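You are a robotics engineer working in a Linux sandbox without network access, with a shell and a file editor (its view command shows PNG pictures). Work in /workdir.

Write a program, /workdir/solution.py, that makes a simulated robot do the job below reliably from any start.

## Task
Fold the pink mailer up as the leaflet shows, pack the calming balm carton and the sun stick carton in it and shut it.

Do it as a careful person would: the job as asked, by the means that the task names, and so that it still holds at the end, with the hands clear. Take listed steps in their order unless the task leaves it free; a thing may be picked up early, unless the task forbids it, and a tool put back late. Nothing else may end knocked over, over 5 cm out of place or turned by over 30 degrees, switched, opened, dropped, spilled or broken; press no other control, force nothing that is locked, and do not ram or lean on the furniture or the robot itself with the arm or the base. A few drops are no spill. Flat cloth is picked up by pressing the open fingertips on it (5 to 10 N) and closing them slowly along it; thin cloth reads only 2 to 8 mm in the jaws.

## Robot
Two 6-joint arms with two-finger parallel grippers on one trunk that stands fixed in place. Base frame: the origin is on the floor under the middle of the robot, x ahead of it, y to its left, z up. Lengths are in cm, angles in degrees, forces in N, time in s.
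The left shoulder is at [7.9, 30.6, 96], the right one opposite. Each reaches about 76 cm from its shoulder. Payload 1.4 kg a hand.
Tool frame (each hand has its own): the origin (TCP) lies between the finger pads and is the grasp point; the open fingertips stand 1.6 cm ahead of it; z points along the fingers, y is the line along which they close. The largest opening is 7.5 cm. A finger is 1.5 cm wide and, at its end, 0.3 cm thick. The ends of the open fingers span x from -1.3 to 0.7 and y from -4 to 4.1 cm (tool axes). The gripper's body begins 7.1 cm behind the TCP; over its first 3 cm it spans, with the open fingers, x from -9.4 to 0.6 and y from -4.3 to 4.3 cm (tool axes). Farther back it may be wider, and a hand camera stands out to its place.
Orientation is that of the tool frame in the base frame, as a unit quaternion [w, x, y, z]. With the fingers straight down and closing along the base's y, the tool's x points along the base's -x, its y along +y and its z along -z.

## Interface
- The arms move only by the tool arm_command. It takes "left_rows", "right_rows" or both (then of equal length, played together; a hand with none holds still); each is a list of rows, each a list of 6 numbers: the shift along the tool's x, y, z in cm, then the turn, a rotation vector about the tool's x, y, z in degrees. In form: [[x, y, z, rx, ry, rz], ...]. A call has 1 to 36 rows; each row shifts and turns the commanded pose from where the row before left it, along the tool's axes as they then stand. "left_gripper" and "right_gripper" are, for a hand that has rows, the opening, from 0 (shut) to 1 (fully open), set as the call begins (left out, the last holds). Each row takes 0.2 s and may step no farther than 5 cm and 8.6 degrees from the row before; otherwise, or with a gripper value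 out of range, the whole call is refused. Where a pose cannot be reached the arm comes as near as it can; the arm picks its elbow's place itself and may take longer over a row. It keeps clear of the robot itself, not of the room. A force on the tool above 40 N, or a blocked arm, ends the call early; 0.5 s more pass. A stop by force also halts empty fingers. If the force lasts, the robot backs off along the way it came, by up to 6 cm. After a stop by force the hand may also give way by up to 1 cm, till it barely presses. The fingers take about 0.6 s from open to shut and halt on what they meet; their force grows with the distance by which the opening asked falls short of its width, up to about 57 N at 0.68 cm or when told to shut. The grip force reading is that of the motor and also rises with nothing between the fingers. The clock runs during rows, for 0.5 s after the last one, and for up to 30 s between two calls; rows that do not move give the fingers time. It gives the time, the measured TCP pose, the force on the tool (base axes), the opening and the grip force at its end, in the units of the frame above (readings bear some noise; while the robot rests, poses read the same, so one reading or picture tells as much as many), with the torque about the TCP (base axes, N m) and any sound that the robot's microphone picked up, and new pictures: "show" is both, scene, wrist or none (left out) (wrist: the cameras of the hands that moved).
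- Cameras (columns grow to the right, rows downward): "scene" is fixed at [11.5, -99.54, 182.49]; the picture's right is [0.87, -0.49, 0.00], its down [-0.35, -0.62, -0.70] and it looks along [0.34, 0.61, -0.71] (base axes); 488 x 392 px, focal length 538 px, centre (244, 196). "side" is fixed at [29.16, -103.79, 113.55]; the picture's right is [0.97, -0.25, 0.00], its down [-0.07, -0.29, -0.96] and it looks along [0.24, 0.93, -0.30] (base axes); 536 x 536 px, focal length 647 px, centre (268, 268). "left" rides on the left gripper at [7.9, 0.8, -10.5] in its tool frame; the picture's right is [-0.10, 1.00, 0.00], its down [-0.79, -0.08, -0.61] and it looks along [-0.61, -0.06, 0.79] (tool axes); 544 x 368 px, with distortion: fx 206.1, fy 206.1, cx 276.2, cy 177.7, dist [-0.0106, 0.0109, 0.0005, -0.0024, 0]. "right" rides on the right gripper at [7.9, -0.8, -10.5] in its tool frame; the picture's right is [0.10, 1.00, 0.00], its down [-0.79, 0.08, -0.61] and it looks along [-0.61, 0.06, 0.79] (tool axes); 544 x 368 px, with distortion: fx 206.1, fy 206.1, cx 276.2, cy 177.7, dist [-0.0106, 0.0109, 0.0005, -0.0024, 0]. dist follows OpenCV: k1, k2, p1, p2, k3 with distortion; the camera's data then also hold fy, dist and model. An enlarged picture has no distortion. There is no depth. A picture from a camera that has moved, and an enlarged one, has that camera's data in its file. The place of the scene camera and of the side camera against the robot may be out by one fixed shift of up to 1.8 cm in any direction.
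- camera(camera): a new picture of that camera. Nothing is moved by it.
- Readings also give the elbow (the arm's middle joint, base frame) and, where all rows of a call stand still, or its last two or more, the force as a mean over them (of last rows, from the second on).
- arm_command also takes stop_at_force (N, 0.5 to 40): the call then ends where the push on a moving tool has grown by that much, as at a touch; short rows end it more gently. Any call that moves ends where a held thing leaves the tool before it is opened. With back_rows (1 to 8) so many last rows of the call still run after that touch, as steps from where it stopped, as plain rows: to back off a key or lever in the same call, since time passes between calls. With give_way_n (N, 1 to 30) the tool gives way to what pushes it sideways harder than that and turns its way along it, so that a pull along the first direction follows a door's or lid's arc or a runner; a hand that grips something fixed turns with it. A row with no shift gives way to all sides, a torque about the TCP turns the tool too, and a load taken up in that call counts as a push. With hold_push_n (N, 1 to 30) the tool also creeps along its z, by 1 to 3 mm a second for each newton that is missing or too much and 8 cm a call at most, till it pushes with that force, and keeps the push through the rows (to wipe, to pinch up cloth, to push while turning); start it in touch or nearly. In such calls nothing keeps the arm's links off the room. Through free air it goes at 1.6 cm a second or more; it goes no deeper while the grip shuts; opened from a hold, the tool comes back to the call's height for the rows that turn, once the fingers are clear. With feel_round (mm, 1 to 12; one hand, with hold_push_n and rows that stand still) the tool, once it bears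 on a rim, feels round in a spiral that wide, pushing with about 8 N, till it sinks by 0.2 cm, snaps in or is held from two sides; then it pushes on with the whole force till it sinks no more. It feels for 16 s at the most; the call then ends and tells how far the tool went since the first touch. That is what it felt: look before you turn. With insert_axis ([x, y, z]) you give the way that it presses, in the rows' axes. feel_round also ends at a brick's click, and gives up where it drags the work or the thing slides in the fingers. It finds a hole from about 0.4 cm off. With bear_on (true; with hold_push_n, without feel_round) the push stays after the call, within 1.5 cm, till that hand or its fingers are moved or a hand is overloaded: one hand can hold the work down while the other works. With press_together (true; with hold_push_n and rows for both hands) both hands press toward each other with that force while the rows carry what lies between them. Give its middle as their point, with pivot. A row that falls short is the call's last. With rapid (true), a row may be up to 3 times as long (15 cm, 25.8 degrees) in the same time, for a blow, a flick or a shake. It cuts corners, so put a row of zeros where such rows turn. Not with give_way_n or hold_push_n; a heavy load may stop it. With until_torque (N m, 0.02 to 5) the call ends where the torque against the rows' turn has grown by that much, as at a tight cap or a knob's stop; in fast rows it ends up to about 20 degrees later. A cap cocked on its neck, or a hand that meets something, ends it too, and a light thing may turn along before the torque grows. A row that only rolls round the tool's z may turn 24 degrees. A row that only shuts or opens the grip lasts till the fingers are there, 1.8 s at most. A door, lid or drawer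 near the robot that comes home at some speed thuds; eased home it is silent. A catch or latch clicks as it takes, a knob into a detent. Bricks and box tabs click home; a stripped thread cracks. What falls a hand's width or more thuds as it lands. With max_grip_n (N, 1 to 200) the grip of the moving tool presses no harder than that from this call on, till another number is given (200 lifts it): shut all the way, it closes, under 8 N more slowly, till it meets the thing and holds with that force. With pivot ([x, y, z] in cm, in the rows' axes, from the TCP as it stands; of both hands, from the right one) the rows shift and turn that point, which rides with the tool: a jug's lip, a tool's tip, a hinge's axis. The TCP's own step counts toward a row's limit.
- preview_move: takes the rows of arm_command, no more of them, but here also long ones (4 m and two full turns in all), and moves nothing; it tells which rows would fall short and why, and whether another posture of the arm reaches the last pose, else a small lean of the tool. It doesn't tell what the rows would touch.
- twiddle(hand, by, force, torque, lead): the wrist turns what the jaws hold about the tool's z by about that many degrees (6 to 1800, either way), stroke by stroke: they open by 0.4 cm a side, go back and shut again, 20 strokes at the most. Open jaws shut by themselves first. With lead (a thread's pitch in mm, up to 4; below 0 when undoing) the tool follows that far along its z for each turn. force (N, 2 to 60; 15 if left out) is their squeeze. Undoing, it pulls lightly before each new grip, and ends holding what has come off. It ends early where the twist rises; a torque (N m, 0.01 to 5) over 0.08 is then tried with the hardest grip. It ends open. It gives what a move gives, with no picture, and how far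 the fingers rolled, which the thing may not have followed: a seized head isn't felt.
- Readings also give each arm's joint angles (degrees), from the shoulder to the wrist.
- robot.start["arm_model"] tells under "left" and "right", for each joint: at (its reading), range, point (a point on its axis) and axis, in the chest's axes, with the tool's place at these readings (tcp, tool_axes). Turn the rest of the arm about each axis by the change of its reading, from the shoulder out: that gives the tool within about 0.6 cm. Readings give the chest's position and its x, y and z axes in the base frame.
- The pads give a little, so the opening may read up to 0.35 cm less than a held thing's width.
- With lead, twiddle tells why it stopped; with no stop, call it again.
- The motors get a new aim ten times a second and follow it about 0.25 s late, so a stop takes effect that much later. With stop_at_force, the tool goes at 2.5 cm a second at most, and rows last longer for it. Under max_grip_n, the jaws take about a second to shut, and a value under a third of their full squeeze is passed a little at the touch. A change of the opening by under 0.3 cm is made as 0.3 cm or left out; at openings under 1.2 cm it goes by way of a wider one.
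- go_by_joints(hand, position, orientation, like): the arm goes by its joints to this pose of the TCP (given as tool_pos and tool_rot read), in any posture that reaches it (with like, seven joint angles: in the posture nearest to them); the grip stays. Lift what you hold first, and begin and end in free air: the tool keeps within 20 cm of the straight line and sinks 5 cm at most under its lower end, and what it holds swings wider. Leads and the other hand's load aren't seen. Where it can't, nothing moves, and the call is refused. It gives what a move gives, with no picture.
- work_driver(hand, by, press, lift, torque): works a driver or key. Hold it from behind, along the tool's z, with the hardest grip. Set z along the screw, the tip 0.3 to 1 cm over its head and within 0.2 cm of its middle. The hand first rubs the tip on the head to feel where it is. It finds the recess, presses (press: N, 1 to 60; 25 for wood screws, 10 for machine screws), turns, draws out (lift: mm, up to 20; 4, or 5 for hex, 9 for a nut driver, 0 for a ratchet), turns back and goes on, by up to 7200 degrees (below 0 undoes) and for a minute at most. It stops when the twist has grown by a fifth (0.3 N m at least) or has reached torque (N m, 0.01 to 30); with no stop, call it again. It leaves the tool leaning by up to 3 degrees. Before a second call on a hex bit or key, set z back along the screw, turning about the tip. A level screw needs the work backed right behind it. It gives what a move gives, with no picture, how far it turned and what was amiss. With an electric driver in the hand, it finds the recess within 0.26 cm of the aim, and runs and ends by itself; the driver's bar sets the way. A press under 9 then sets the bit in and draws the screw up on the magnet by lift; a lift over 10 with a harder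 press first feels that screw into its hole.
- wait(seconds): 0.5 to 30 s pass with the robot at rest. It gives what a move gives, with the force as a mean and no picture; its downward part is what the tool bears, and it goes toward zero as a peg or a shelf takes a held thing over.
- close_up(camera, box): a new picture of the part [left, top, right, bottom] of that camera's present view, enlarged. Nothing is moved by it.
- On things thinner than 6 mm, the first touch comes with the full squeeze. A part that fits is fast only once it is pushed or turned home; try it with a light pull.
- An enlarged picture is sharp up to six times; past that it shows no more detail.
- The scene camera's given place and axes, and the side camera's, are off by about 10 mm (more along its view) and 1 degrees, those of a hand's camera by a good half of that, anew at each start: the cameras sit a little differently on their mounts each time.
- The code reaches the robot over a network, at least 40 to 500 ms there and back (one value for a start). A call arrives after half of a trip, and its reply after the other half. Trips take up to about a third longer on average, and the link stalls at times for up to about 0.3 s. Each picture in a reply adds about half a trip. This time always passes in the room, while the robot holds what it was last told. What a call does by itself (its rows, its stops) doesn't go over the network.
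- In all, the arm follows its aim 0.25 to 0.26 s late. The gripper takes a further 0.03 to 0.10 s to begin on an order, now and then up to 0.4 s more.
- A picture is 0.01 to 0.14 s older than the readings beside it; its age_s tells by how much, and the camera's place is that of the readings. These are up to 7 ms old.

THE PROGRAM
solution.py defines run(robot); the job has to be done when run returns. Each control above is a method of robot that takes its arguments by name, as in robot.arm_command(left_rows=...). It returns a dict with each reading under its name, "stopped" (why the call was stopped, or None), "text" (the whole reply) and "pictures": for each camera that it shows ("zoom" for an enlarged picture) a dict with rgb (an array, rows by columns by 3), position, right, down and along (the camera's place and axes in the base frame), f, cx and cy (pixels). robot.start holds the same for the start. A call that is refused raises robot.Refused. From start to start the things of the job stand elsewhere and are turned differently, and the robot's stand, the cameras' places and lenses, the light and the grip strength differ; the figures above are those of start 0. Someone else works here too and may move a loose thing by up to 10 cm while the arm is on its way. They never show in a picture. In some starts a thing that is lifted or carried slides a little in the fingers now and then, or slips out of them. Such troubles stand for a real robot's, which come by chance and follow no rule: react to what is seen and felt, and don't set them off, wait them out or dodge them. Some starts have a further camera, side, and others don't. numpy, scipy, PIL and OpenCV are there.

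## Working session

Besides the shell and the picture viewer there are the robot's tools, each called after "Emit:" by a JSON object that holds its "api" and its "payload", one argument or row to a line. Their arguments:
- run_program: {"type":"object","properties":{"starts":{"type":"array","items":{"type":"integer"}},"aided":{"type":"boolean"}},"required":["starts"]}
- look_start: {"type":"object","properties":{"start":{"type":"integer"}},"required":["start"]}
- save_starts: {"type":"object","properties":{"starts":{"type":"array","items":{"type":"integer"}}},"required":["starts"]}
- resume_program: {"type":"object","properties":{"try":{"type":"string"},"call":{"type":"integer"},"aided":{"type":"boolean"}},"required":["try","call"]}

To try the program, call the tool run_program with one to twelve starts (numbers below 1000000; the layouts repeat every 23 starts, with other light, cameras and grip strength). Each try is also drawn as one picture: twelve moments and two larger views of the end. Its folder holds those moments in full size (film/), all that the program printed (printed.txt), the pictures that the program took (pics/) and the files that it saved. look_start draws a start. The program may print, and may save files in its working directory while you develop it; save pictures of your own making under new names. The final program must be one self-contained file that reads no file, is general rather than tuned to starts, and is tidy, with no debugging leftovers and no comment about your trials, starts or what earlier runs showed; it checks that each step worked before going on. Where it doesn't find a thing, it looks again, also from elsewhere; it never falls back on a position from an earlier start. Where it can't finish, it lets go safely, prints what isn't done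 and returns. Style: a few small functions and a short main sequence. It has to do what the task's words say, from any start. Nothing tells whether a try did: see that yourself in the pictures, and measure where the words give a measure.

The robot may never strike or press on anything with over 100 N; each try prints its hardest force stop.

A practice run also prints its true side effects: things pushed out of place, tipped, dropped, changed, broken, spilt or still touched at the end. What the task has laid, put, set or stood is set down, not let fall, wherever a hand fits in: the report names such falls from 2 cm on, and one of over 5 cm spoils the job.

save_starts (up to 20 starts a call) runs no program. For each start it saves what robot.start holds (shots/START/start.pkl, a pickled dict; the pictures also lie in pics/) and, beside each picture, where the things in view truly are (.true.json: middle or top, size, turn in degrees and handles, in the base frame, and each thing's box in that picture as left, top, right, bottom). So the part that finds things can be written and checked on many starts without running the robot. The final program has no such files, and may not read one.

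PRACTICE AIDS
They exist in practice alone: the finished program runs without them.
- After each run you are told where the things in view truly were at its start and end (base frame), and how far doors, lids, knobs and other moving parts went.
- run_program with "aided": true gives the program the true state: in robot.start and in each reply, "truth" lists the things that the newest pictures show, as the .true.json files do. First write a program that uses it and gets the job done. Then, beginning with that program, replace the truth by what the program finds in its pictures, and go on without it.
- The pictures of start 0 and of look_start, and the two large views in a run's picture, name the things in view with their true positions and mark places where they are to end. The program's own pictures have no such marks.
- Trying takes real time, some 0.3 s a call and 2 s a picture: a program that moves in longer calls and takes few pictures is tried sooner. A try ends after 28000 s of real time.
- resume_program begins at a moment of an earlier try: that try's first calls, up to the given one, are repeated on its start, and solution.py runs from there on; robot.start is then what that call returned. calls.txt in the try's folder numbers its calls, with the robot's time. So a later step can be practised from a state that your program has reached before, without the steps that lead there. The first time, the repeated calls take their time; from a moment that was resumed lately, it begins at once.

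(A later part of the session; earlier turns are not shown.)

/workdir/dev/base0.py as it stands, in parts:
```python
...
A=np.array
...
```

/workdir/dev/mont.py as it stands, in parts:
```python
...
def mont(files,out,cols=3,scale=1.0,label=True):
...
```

```bash
cd /workdir; ls dev; cat dev/base0.py; cat dev/e4.py
```

```text
a2.py
base0.py
e1.py
e2.py
e3.py
e4.py
mont.py
t.py
import numpy as np, pickle, cv2, time
from scipy.spatial.transform import Rotation as Rot
np.set_printoptions(precision=2, suppress=True, linewidth=200)
A=np.array
def q2R(q): return Rot.from_quat([q[1],q[2],q[3],q[0]]).as_matrix()
def rv(v): return Rot.from_rotvec(np.radians(v)).as_matrix()
def vr(R): return np.degrees(Rot.from_matrix(R).as_rotvec())
def Rz(a): return rv([0,0,a])
def Rx(a): return rv([a,0,0])
def Ry(a): return rv([0,a,0])
DOWN=np.diag([-1.,1,-1])
LOG=[]
class Bot:
    def __init__(s,robot):
        s.r=robot; s.last=robot.start; s.cmd={h:s.meas(h) for h in('left','right')}
    def inv(s,p): return p
    def tipm(s,h):
        p,R=s.meas(h); return s.inv(p+R@TIP)
    def meas(s,h): return A(s.last[h+'_tool_pos'],float),q2R(s.last[h+'_tool_rot'])
    def rows(s,h,way,step=3.,turn=6.):
        p,R=s.cmd[h]; out=[]
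        for p1,R1 in way:
            p1=A(p1,float); w=vr(R.T@R1); n=max(1,int(np.ceil(max(np.linalg.norm(p1-p)/step,np.linalg.norm(w)/turn)-1e-6)))
            d=(p1-p)/n
            for i in range(n):
                out.append(list(map(float,np.r_[R.T@d,w/n]))); R=R@rv(w/n); p=p+d
        s.cmd[h]=(p,R)
        return out
    def go(s,left=None,right=None,step=3.,turn=6.,grip={},show=None,tag='',**kw):
        rows={h:s.rows(h,w,step,turn) for h,w in(('left',left),('right',right)) if w is not None}
        n=max(map(len,rows.values()))
        for h in rows: rows[h]+=[[0.]*6]*(n-len(rows[h]))
        for i in range(0,n,36):
            a={h+'_rows':r[i:i+36] for h,r in rows.items()}
            a.update({h+'_gripper':g for h,g in grip.items()})
            if show and i+36>=n: a['show']=show
            s.last=s.r.arm_command(**a,**kw)
            if s.last['stopped']: print('STOP',s.last['stopped']); break
        LOG.append((tag,dict(s.cmd),s.last))
        for h in rows:
            p,R=s.meas(h); m=s.inv(p+R@TIP); c=s.inv(s.cmd[h][0]+s.cmd[h][1]@TIP)
            if tag: print(tag,h[0],'c',c,'m',m,'a%.1f'%np.linalg.norm(vr(R@s.cmd[h][1].T)),'F',s.last[h+'_ft_force'],'w',s.last[h+'_grip_width'])
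        return s.last
def dump(): pickle.dump(LOG,open('log.pkl','wb'))
TIP=A([0.05,0,1.6])
def tip(p,R,t=TIP): return (A(p,float)-R@t,R)
SH={'front wall':'F','back wall':'B','lid':'L','tuck flap':'T'}
def short(n):
    n=n[12:]
    if n in SH: return SH[n]
    s,r=n.split(' ',1); return s[0]+{'front ear':'FE','back ear':'BE','outer wall':'O','wall top':'W','inner wall':'I','lid wing':'G'}[r]
def tr(r,tag=''):
    T=r.get('truth') or []
    out=[]
    for t in T:
        if t['name']=='pink mailer': out.insert(0,'M%s y%.0f t%s'%(t['centre'],t['yaw'],t.get('tilt')))
        elif 'now' in t and abs(t['now'])>.4: out.append('%s=%.0f'%(short(t['name']),t['now']))
    print('  TRUTH',tag,'t%.1f'%r.get('time',0),' '.join(out))
def mframe(r):
    t=[t for t in r['truth'] if t['name']=='pink mailer'][0]; c=A([*t['centre'][:2],74.]); R=Rz(t['yaw'])
    return (lambda x,y,z: c+R@A([x,y,z])),R
def ik(h,p,R):
    s=1 if h=='left' else -1
    W=A(p)-R@A([4.4,0,16.6])-A([6,30*s,96.]); az=np.arctan2(W[1],W[0]); L=Rz(-np.degrees(az))@R
    z=L[:,2]; q5=np.degrees(np.arcsin(np.clip(z[1],-1,1))); ph=np.arctan2(z[0],z[2])%(2*np.pi)
    n=A([np.cos(ph),0,-np.sin(ph)]); q6=np.degrees(np.arctan2(np.cross(n,L[:,0])@z,n@L[:,0]))
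    r=np.hypot(W[0],W[1])-2-7.4*np.sin(ph); u=W[2]-7.4*np.cos(ph); d=np.hypot(r,u)
    c=(d*d-26.4**2-25.22**2)/(2*26.4*25.22); e=np.arccos(np.clip(c,-1,1))
    q2=np.degrees(np.arctan2(r,u)-np.arctan2(25.22*np.sin(e),26.4+25.22*np.cos(e))); q3=np.degrees(e)+13.76
    return A([np.degrees(az),q2,q3,np.degrees(ph)-q2-q3,q5,q6,51.62-d])
def look(b,tag,cam='scene'):
    r=b.r.camera(camera=cam); r.setdefault('time',b.last['time']); tr(r,tag); return r
def ang(r,n):
    for t in r.get('truth') or []:
        if 'now' in t and short(t['name'])==n: return t['now']
ORDER='F B L T lG rG lFE rFE lBE rBE lO lW lI rO rW rI'.split()
def state(r,tag=''):
    T=r.get('truth') or []; d={short(t['name']):t['now'] for t in T if 'now' in t}
    m=[t for t in T if t['name']=='pink mailer']
    print('  #',tag,('%s y%.0f t%s'%(m[0]['centre'],m[0]['yaw'],m[0].get('tilt')) if m else ''),' '.join('%s=%.0f'%(k,d[k]) for k in ORDER if k in d and abs(d[k])>.6))
def run(robot):
    b=Bot(robot); M,Rm=mframe(robot.start); b.inv=lambda p:(p-M(0,0,0))@Rm
    F=Rm@Rz(90)
    # drag and turn
    R=F@DOWN
    b.go(left=[tip(M(0,0,4),R)],grip={'left':1})
    r=b.go(left=[tip(M(0,0,-.6),R)],step=1,tag='press')
    r=b.go(left=[tip(A([33.1,2,73.4]),R)],step=1,tag='drag',show='wrist'); state(r)
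    r=b.go(left=[tip(A([33.1,2,73.4]),Rz(30)@R)],turn=3,tag='turn',show='wrist'); state(r)
    r=b.go(left=[tip(A([31,-1,73.4]),Rz(10)@R)],step=1,turn=3,tag='both',show='wrist'); state(r)
    r=b.go(left=[tip(A([31,-1,79]),Rz(10)@R)],show='both'); state(r)
    M,Rm=mframe(r); F=Rm@Rz(90); b.inv=lambda p:(p-M(0,0,0))@Rm
    RL=F@Rx(-25)@Ry(-15)@DOWN
    b.go(left=[tip(M(-7,9,5),RL)],grip={'left':0})
    b.go(left=[tip(M(-7,9,-2.5),RL)],step=1,tag='hold')
    RR=F@Rx(10)@Ry(-15)@DOWN; T=A([.45,-3.9,1.6]); y=18.6
    g=lambda x,z:tip(M(x,y,z),RR,T)
    print(ik('right',*g(14.3,0)),ik('right',*g(3,0)))
    def m(): p,R=b.meas('right'); return b.inv(p+R@T)
    b.go(right=[g(14.3,4)],grip={'right':1})
    b.go(right=[g(14.3,1),g(14.3,-.6)],step=.5); z0=m()[2]; push=2.5
    b.go(right=[g(14.3,z0-.2),g(13.05-push,z0-.2)],step=.4); print(m(),z0); a0=0
    for a in (15,30,45,60,80):
        r=b.go(right=[g(7.72+(5.3-push)*np.cos(k),z0+.5+(5.3-push*.5)*np.sin(k)) for k in np.radians(np.linspace(a0,a,4)[1:])],step=.4,show='wrist'); a0=a
        state(r,m())
    r=b.go(right=[g(15.5,3)],step=1.5,show='both'); state(r,'free')
    dump()
```

```bash
cd /workdir; ls runs; cat runs/016_start21/calls.txt | head -60; cat runs/016_start21/printed.txt | head -80
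```

```text
003_start1
004_start21
005_start1
006_start21
007_start21
008_start21
009_start21
010_start21
011_start21
012_start21
013_start21
014_start21
015_start21
016_start21
1 4.2 s arm_command
2 5.9 s arm_command
3 7.0 s arm_command
4 9.8 s arm_command
5 11.4 s arm_command
6 12.4 s arm_command
7 14.8 s arm_command
8 16.9 s arm_command
9 19.4 s arm_command
10 22.1 s arm_command
11 25.2 s arm_command
12 26.9 s arm_command
13 28.3 s arm_command
14 29.7 s arm_command
15 31.1 s arm_command
16 32.5 s arm_command
17 34.3 s arm_command
press l c [-0.  -0.  -0.6] m [0.01 0.29 0.48] a0.3 F [-0.4, 1.3, 7.3] w 7.47
drag l c [ 6.06  1.29 -0.6 ] m [0.27 0.29 0.51] a0.6 F [0.1, 2.5, 6.3] w 7.47
  #  [33.1, 8.0, 74.1] y-102 t0 
turn l c [ 6.06  1.29 -0.6 ] m [ 0.77 -1.05  0.54] a3.5 F [-2.2, 1.8, 7.9] w 7.47
  #  [33.2, 7.9, 74.1] y-102 t0 
both l c [ 9.44 -0.14 -0.6 ] m [ 1.58 -0.6   0.6 ] a11.0 F [0.9, 2.9, 8.5] w 7.47
  #  [33.2, 7.3, 74.1] y-102 t0 
  #  [33.1, 7.2, 74.1] y-102 t0 
STOP stopped in row 8 (left hand): the force on the tool passed its limit at 44 N (the readings are from after the stop); the commanded pose is now the measured one
hold l c [-7.   9.  -2.5] m [-12.67   5.72   1.13] a18.9 F [0.8, 1.0, 0.6] w 0.0
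[25.14 51.14 81.8  29.14 -1.29 38.26  8.83] [34.67 72.86 38.86 50.79 -4.2  47.34  1.23]
[10.88 18.69  0.24] 0.14710034365496938
  # [10.74 18.54  1.09] [38.5, 11.9, 74.1] y-107 t0 
  # [10.51 18.65  2.2 ] [38.5, 11.9, 74.1] y-107 t0 
  # [ 9.92 18.67  3.13] [38.5, 11.9, 74.1] y-107 t0 
  # [ 9.31 18.71  4.03] [38.5, 11.9, 74.1] y-107 t0 
  # [ 8.23 18.72  4.84] [38.5, 11.9, 74.1] y-107 t0 
  # free [38.5, 11.9, 74.1] y-107 t0 
```

```bash
cd /workdir; python3 -c "
import pickle
L=pickle.load(open('runs/016_start21/log.pkl','rb'))
for t,c,r in L[:8]:
    print(t, r['text'][:900]); print('---')
"
```

```text
 time: 4.2
left_tool_pos: [33.34, 8.31, 79.53]
left_tool_rot: [0.003, 0.105, 0.995, 0.001]
left_ft_force: [-2.4, 1.0, -0.1]
left_moment: [0.01, 0.03, -0.04]
left_grip_width: 7.5
left_finger_force: 0.1
left_joint angles: [35.6, 36.2, 0.0, 100.5, 43.0, 90.2, 23.6]
left_elbow: [20.3, 19.7, 117.3]
right_tool_pos: [26.96, -4.61, 95.24]
right_tool_rot: [0.003, -0.002, 1.0, 0.001]
right_ft_force: [0.6, 0.6, 0.1]
right_moment: [0.01, 0.02, 0.02]
right_grip_width: 7.5
right_finger_force: 0.0
right_joint angles: [45.1, 19.0, 0.0, 88.6, 72.1, 90.2, 44.9]
right_elbow: [13.49, -22.47, 121.0]
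left joints allow a turn about the tool's z of: [10.0, -90.0]
chest position: [0.01, -0.0, 96.01]
chest axes: [[1.0, 0.0, 0.0], [0.0, 1.0, 0.0], [0.0, 0.0, 1.0]]
---
press time: 5.9
left_tool_pos: [33.42, 8.12, 76.08]
left_tool_rot: [0.003, 0.105, 0.994, 0.0]
left_ft_force: [-0.4, 1.3, 7.3]
left_moment: [-0.22, 0.11, -0.02]
left_grip_width: 7.47
left_finger_force: 0.1
left_joint angles: [35.8, 41.0, 0.0, 101.6, 37.1, 90.1, 23.7]
left_elbow: [21.7, 18.7, 115.89]
right_tool_pos: [26.96, -4.61, 95.24]
right_tool_rot: [0.003, -0.002, 1.0, 0.001]
right_ft_force: [-0.2, 0.4, 0.7]
right_moment: [-0.03, 0.0, 0.02]
right_grip_width: 7.5
right_finger_force: 0.1
right_joint angles: [45.1, 19.0, 0.0, 88.6, 72.1, 90.2, 44.9]
right_elbow: [13.49, -22.47, 121.0]
left joints allow a turn about the tool's z of: [10.0, -90.0]
chest position: [0.0, -0.0, 96.01]
chest axes: [[1.0, 0.0, 0.0001], [0.0, 1.0, 0.0], [-0.0001, 0.0, 1.0]]
---
drag time: 7.0
left_tool_pos: [33.38, 7.85, 76.11]
left_tool_rot: [-0.002, 0.105, 0.994, 0.005]
left_ft_force: [0.1, 2.5, 6.3]
left_moment: [-0.22, 0.09, -0.04]
left_grip_width: 7.47
left_finger_force: 0.1
left_joint angles: [36.2, 41.7, 0.0, 100.3, 38.5, 90.3, 24.1]
left_elbow: [21.8, 18.5, 115.7]
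left hand out of reach, approached as far as the arm can: row 2 (row 2: the arm would meet the other arm; short by 0.9 cm and 0.0 degrees)
right_tool_pos: [26.96, -4.61, 95.24]
right_tool_rot: [0.003, -0.002, 1.0, 0.001]
right_ft_force: [0.0, -0.4, -0.1]
right_moment: [0.03, -0.01, -0.01]
right_grip_width: 7.5
right_finger_force: 0.0
right_joint angles: [45.1, 19.0, 0.0, 88.6, 72.1, 90.2, 44.9]
right_elbow: [13.49, -22.47, 121.0]
left joints allow a turn about the tool's z of: [0.0, -90.0]
chest position: [0.01, -0.0, 96.01]
chest axes: [[1.0, 0.0, 0.0001], [0.0, 1.0, 0.0], [-0.0001, 0.0, 1.0]]
---
turn time: 9.8
left_tool_pos: [32.04, 7.66, 76.14]
left_tool_rot: [-0.025, -0.142, 0.989, 0.01]
left_ft_force: [-2.2, 1.8, 7.9]
left_moment: [-0.24, -0.14, -0.06]
left_grip_width: 7.47
left_finger_force: 0.1
left_joint angles: [34.4, 39.7, 0.0, 104.5, 38.6, 88.9, 50.7]
left_elbow: [21.62, 19.31, 116.32]
right_tool_pos: [26.96, -4.61, 95.24]
right_tool_rot: [0.003, -0.002, 1.0, 0.001]
right_ft_force: [-0.3, 0.1, -0.1]
right_moment: [-0.02, 0.0, 0.0]
right_grip_width: 7.5
right_finger_force: 0.1
right_joint angles: [45.1, 19.0, 0.0, 88.6, 72.1, 90.2, 44.9]
right_elbow: [13.49, -22.47, 121.0]
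left joints allow a turn about the tool's z of: [30.0, -60.0]
chest position: [0.0, -0.0, 96.01]
chest axes: [[1.0, 0.0, 0.0001], [0.0, 1.0, 0.0], [-0.0001, 0.0, 1.0]]
---
both time: 11.4
left_tool_pos: [32.25, 6.75, 76.2]
left_tool_rot: [-0.004, -0.078, 0.997, 0.011]
left_ft_force: [0.9, 2.9, 8.5]
left_moment: [-0.26, -0.01, 0.03]
left_grip_width: 7.47
left_finger_force: 0.0
left_joint angles: [36.7, 40.1, 0.0, 103.0, 38.0, 90.7, 45.6]
left_elbow: [21.22, 18.59, 116.19]
left hand out of reach, approached as far as the arm can: row 4 (row 4: the arm would meet the other arm; short by 0.4 cm and 2.0 degrees)
right_tool_pos: [26.96, -4.61, 95.24]
right_tool_rot: [0.003, -0.002, 1.0, 0.001]
right_ft_force: [-1.0, -0.1, -0.1]
right_moment: [0.03, 0.03, 0.01]
right_grip_width: 7.5
right_finger_force: 0.2
right_joint angles: [45.1, 19.0, 0.0, 88.6, 72.1, 90.2, 44.9]
right_elbow: [13.49, -22.47, 121.0]
left joints allow a turn about the tool's z of: [0.0, -70.0]
chest position: [0.0, -0.0, 96.01]
chest axes: [[1.0, 0.0, 0.0001], [0.0, 1.0, -0.0001], [-0.0001, 0.0001, 
---
 time: 12.4
left_tool_pos: [32.21, 6.63, 76.18]
left_tool_rot: [-0.004, -0.077, 0.997, 0.01]
left_ft_force: [0.5, 3.2, 7.6]
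left_moment: [-0.19, 0.0, 0.01]
left_grip_width: 7.47
left_finger_force: 0.0
left_joint angles: [36.9, 40.1, 0.0, 103.0, 37.9, 90.7, 45.6]
left_elbow: [21.22, 18.59, 116.19]
left hand out of reach, approached as far as the arm can: row 1 (row 1: the arm would meet the other arm; short by 2.8 cm and 0.0 degrees)
right_tool_pos: [26.96, -4.61, 95.24]
right_tool_rot: [0.003, -0.002, 1.0, 0.001]
right_ft_force: [0.0, -0.7, 1.2]
right_moment: [-0.01, -0.01, -0.02]
right_grip_width: 7.5
right_finger_force: 0.0
right_joint angles: [45.1, 19.0, 0.0, 88.6, 72.1, 90.2, 44.9]
right_elbow: [13.49, -22.47, 121.0]
left joints allow a turn about the tool's z of: [0.0, -70.0]
chest position: [0.0, -0.0, 96.01]
chest axes: [[1.0, 0.0, 0.0001], [0.0, 1.0, -0.0001], [-0.0001, 0.0001, 1
---
 time: 14.8
left_tool_pos: [40.93, 20.28, 75.95]
left_tool_rot: [0.113, -0.014, 0.962, -0.247]
left_ft_force: [-3.9, -2.2, 5.2]
left_moment: [-0.04, 0.0, 0.03]
left_grip_width: 0.0
left_finger_force: 37.0
left_joint angles: [2.4, 35.4, 0.0, 118.6, 10.0, 62.5, 8.0]
left_elbow: [23.29, 29.32, 117.51]
right_tool_pos: [26.96, -4.6, 95.24]
right_tool_rot: [0.003, -0.002, 1.0, 0.001]
right_ft_force: [-0.1, -0.2, 0.4]
right_moment: [-0.01, -0.04, -0.01]
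right_grip_width: 7.5
right_finger_force: 0.1
right_joint angles: [45.1, 19.0, 0.0, 88.6, 72.1, 90.2, 44.9]
right_elbow: [13.49, -22.47, 121.0]
left joints allow a turn about the tool's z of: [130.0, -110.0]
chest position: [0.0, -0.0, 96.01]
chest axes: [[1.0, 0.0, 0.0001], [0.0, 1.0, 0.0], [-0.0001, 0.0, 1.0]]
---
hold time: 16.9
left_tool_pos: [41.08, 19.39, 76.36]
left_tool_rot: [0.082, -0.05, 0.939, -0.331]
left_ft_force: [0.8, 1.0, 0.6]
left_moment: [0.0, 0.04, 0.05]
left_grip_width: 0.0
left_finger_force: 0.2
left_joint angles: [-0.4, 39.3, 0.0, 115.4, 12.0, 52.1, 10.3]
left_elbow: [24.71, 30.09, 116.4]
right_tool_pos: [26.96, -4.61, 95.24]
right_tool_rot: [0.003, -0.002, 1.0, 0.001]
right_ft_force: [-0.9, 0.3, 0.1]
right_moment: [0.0, -0.02, 0.0]
right_grip_width: 7.5
right_finger_force: 0.0
right_joint angles: [45.1, 19.0, 0.0, 88.6, 72.1, 90.2, 44.9]
right_elbow: [13.49, -22.47, 121.0]
left joints allow a turn about the tool's z of: [130.0, -110.0]
chest position: [0.01, -0.0, 96.01]
chest axes: [[1.0, 0.0, 0.0001], [0.0, 1.0, 0.0], [-0.0001, 0.0, 1.0]]
stops so far: 1, the hardest at 44 N
stopped in row 8 (left hand): the force on the tool passed its limit at 44 N (the readings are from after 
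---
```

View /workdir/start0/pics/000_scene.png

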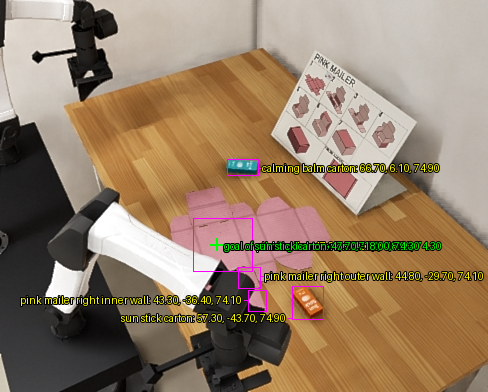

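```bash
cd /workdir
ls shots/0 shots/0/pics; python3 -c "
import json
t=json.load(open('shots/0/pics/000_scene.true.json'))
print(type(t))
L=t if isinstance(t,list) else t.get('things')
for x in L: print(json.dumps(x)[:330])
" | head -30; cat dev/a2.py | head -40; cat dev/mont.py
```

```text
shots/0:
pics
start.pkl

shots/0/pics:
000_left.json
000_left.png
000_left.true.json
000_right.json
000_right.png
000_right.true.json
000_scene.json
000_scene.png
000_scene.true.json
000_side.json
000_side.png
000_side.true.json
<class 'dict'>
{"name": "pink mailer", "centre": [47.3, -17.9, 74.1], "size": [17.6, 11.3, 0.3], "yaw": -102.0, "tilt": 0, "foot_top_z": [74.0, 74.3], "box": [193, 218, 252, 271]}
{"name": "calming balm carton", "centre": [66.7, 6.1, 74.9], "size": [4.2, 9.0, 1.9], "yaw": -125.0, "tilt": 0, "foot_top_z": [74.0, 75.9], "box": [227, 159, 258, 175]}
{"name": "pink mailer inside", "top": [47.7, -18.0, 74.3], "size": [13.2, 8.6], "yaw": -102.0}
{"name": "sun stick carton", "centre": [57.3, -43.7, 74.9], "size": [3.6, 7.5, 1.9], "yaw": -177.0, "tilt": 0, "foot_top_z": [74.0, 75.9], "box": [292, 286, 323, 319]}
{"name": "pink mailer right inner wall", "centre": [43.3, -36.4, 74.1], "handles": [[42.8, -38.7, 74.1]], "moves": "turns", "axis": [-0.98, 0.21, 0.0], "pivot": [44.0, -33.4, 74.1], "now": 0.0, "shut_open": [90.0, 0.0], "box": [248, 290, 266, 311]}
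{"name": "pink mailer right wall top", "centre": [44.1, -33.1, 74.1], "moves": "turns", "axis": [-0.98, 0.21, 0.0], "pivot": [44.1, -32.7, 74.1], "now": 0.0, "shut_open": [90.0, 0.0]}
{"name": "pink mailer right front ear", "centre": [36.5, -26.8, 74.1], "handles": [[36.5, -28.8, 74.1]], "moves": "turns", "axis": [-0.98, 0.21, 0.0], "pivot": [36.9, -24.3, 74.1], "now": -0.0, "shut_open": [90.0, 0.0]}
{"name": "pink mailer right outer wall", "centre": [44.8, -29.7, 74.1], "moves": "turns", "axis": [-0.98, 0.21, 0.0], "pivot": [45.5, -26.6, 74.1], "now": -0.0, "shut_open": [90.0, 0.0], "box": [238, 267, 260, 288]}
exec(open('dev/base0.py').read())
import sys; sys.path.insert(0,'dev'); from mont import mont
L=pickle.load(open('runs/005_start1/log.pkl','rb'))
def proj(c,P):
    d=A(P)-c['position']; z=d@c['along']; return np.stack([d@c['right']/z*c['f']+c['cx'],d@c['down']/z*c['f']+c['cy']],-1)
ims=[]
for tag,m,r in L:
    if tag in 'xy' and tag and 'zoom' in r.get('pictures',{}):
        c=r['pictures']['zoom']; im=c['rgb'][...,::-1].copy(); im=(255*(im/255.)**.55).astype(np.uint8)
        p,R=m; big=c['f']<2500
        # rectify to the tool plane
        s=20 if big else 45; n=560
        u,v=np.meshgrid((np.arange(n)-n/2)/s,(np.arange(n)-n/2)/s)
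        z0=-9 if big else -3
        T=np.stack([-u-2,0*u,v+z0],-1) if tag=='y' else np.stack([0*u,u,v+z0],-1)
        q=proj(c,p+T@R.T).astype(np.float32); o=cv2.remap(im,q[...,0],q[...,1],cv2.INTER_CUBIC)
        for k in range(-30,30,2 if big else 1):
            x=int(n/2+(k if tag=='x' else -k-2)*s); y=int(n/2+(k-z0)*s)
            cv2.line(o,(x,0),(x,n),(0,120,0),1); cv2.line(o,(0,y),(n,y),(0,120,0),1); cv2.putText(o,str(k),(x+1,n-3),0,.35,(0,0,255)); cv2.putText(o,str(k),(0,y-2),0,.35,(0,0,255))
        ims.append(o)
mont(ims[0::2]+ims[1::2],'m0.png',3)
# orthophoto
a=np.radians(-16); Rm=Rz(-16); s=30
u,v=np.meshgrid(np.arange(-25*s,25*s)/s,np.arange(32*s,-15*s,-1)/s)
P=A([50.6,-15.2,74.15])+np.stack([u,v,0*u],-1)@Rm.T
acc=np.zeros(u.shape+(3,)); w=np.zeros(u.shape)
for tag,m,r in L:
    if tag=='tile':
        c=r['pictures']['zoom']; q=proj(c,P).astype(np.float32)
        H,W=c['rgb'].shape[:2]; k=np.clip(np.minimum(np.minimum(q[...,0],W-1-q[...,0]),np.minimum(q[...,1],H-1-q[...,1])),0,None)
        acc+=k[...,None]*cv2.remap(c['rgb'][...,::-1].copy(),q[...,0],q[...,1],cv2.INTER_CUBIC); w+=k
cv2.imwrite('ortho.png',acc/np.maximum(w,1e-6)[...,None])
import cv2,numpy as np,sys,os
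def mont(files,out,cols=3,scale=1.0,label=True):
    ims=[cv2.imread(x) if isinstance(x,str) else x for x in files]
    if scale!=1: ims=[cv2.resize(i,None,fx=scale,fy=scale,interpolation=cv2.INTER_AREA if scale<1 else cv2.INTER_CUBIC) for i in ims]
    for i,f in zip(ims,files):
        if isinstance(f,str) and label: cv2.putText(i,os.path.basename(f)[:-4],(3,14),0,.5,(0,255,255),1)
    H=max(i.shape[0] for i in ims); W=max(i.shape[1] for i in ims)
    ims=[cv2.copyMakeBorder(i,0,H-i.shape[0],0,W-i.shape[1],0) for i in ims]
    while len(ims)%cols: ims.append(ims[0]*0)
    cv2.imwrite(out,np.vstack([np.hstack(ims[i:i+cols]) for i in range(0,len(ims),cols)]))
if __name__=='__main__':
    mont(sys.argv[3:],'/workdir/m0.png',int(sys.argv[1]),float(sys.argv[2]))
```

```bash
cd /workdir; cat > dev/a3.py <<'E'
exec(open('dev/base0.py').read())
import sys,json; sys.path.insert(0,'dev'); from mont import mont
def proj(c,P):
    d=A(P)-c['position']; z=d@c['along']; return np.stack([d@c['right']/z*c['f']+c['cx'],d@c['down']/z*c['f']+c['cy']],-1)
ims=[]
for k in range(23):
    S=pickle.load(open(f'shots/{k}/start.pkl','rb')); c=S['pictures']['scene']
    T=json.load(open(f'shots/{k}/pics/000_scene.true.json'))['things']
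    off=[]
    for t in T:
        if 'carton' in t['name'] and 'box' in t and 'goal' not in t['name']:
            b=t['box']; off.append(A([(b[0]+b[2])/2,(b[1]+b[3])/2])-proj(c,t['centre']))
    off=np.mean(off,0) if off else np.zeros(2)
    s=2.6
    yy,xx=np.meshgrid(np.arange(60,-60,-1/s),np.arange(105,5,-1/s))
    q=(proj(c,np.stack([xx,yy,0*xx+74],-1))+off).astype(np.float32)
    o=cv2.remap(c['rgb'][...,::-1].copy(),q[...,0],q[...,1],cv2.INTER_LINEAR)
    for x in range(20,100,20): cv2.line(o,(0,int((105-x)*s)),(999,int((105-x)*s)),(0,200,0),1); cv2.putText(o,str(x),(0,int((105-x)*s)),0,.35,(0,255,255))
    for y in (-30,0,30): cv2.line(o,(int((60-y)*s),0),(int((60-y)*s),999),(0,200,0),1)
    cv2.putText(o,str(k),(140,14),0,.5,(255,0,0),2)
    ims.append(o)
mont(ims,'m0.png',6)
E
python3 dev/a3.py
```

```text
(no output)
```

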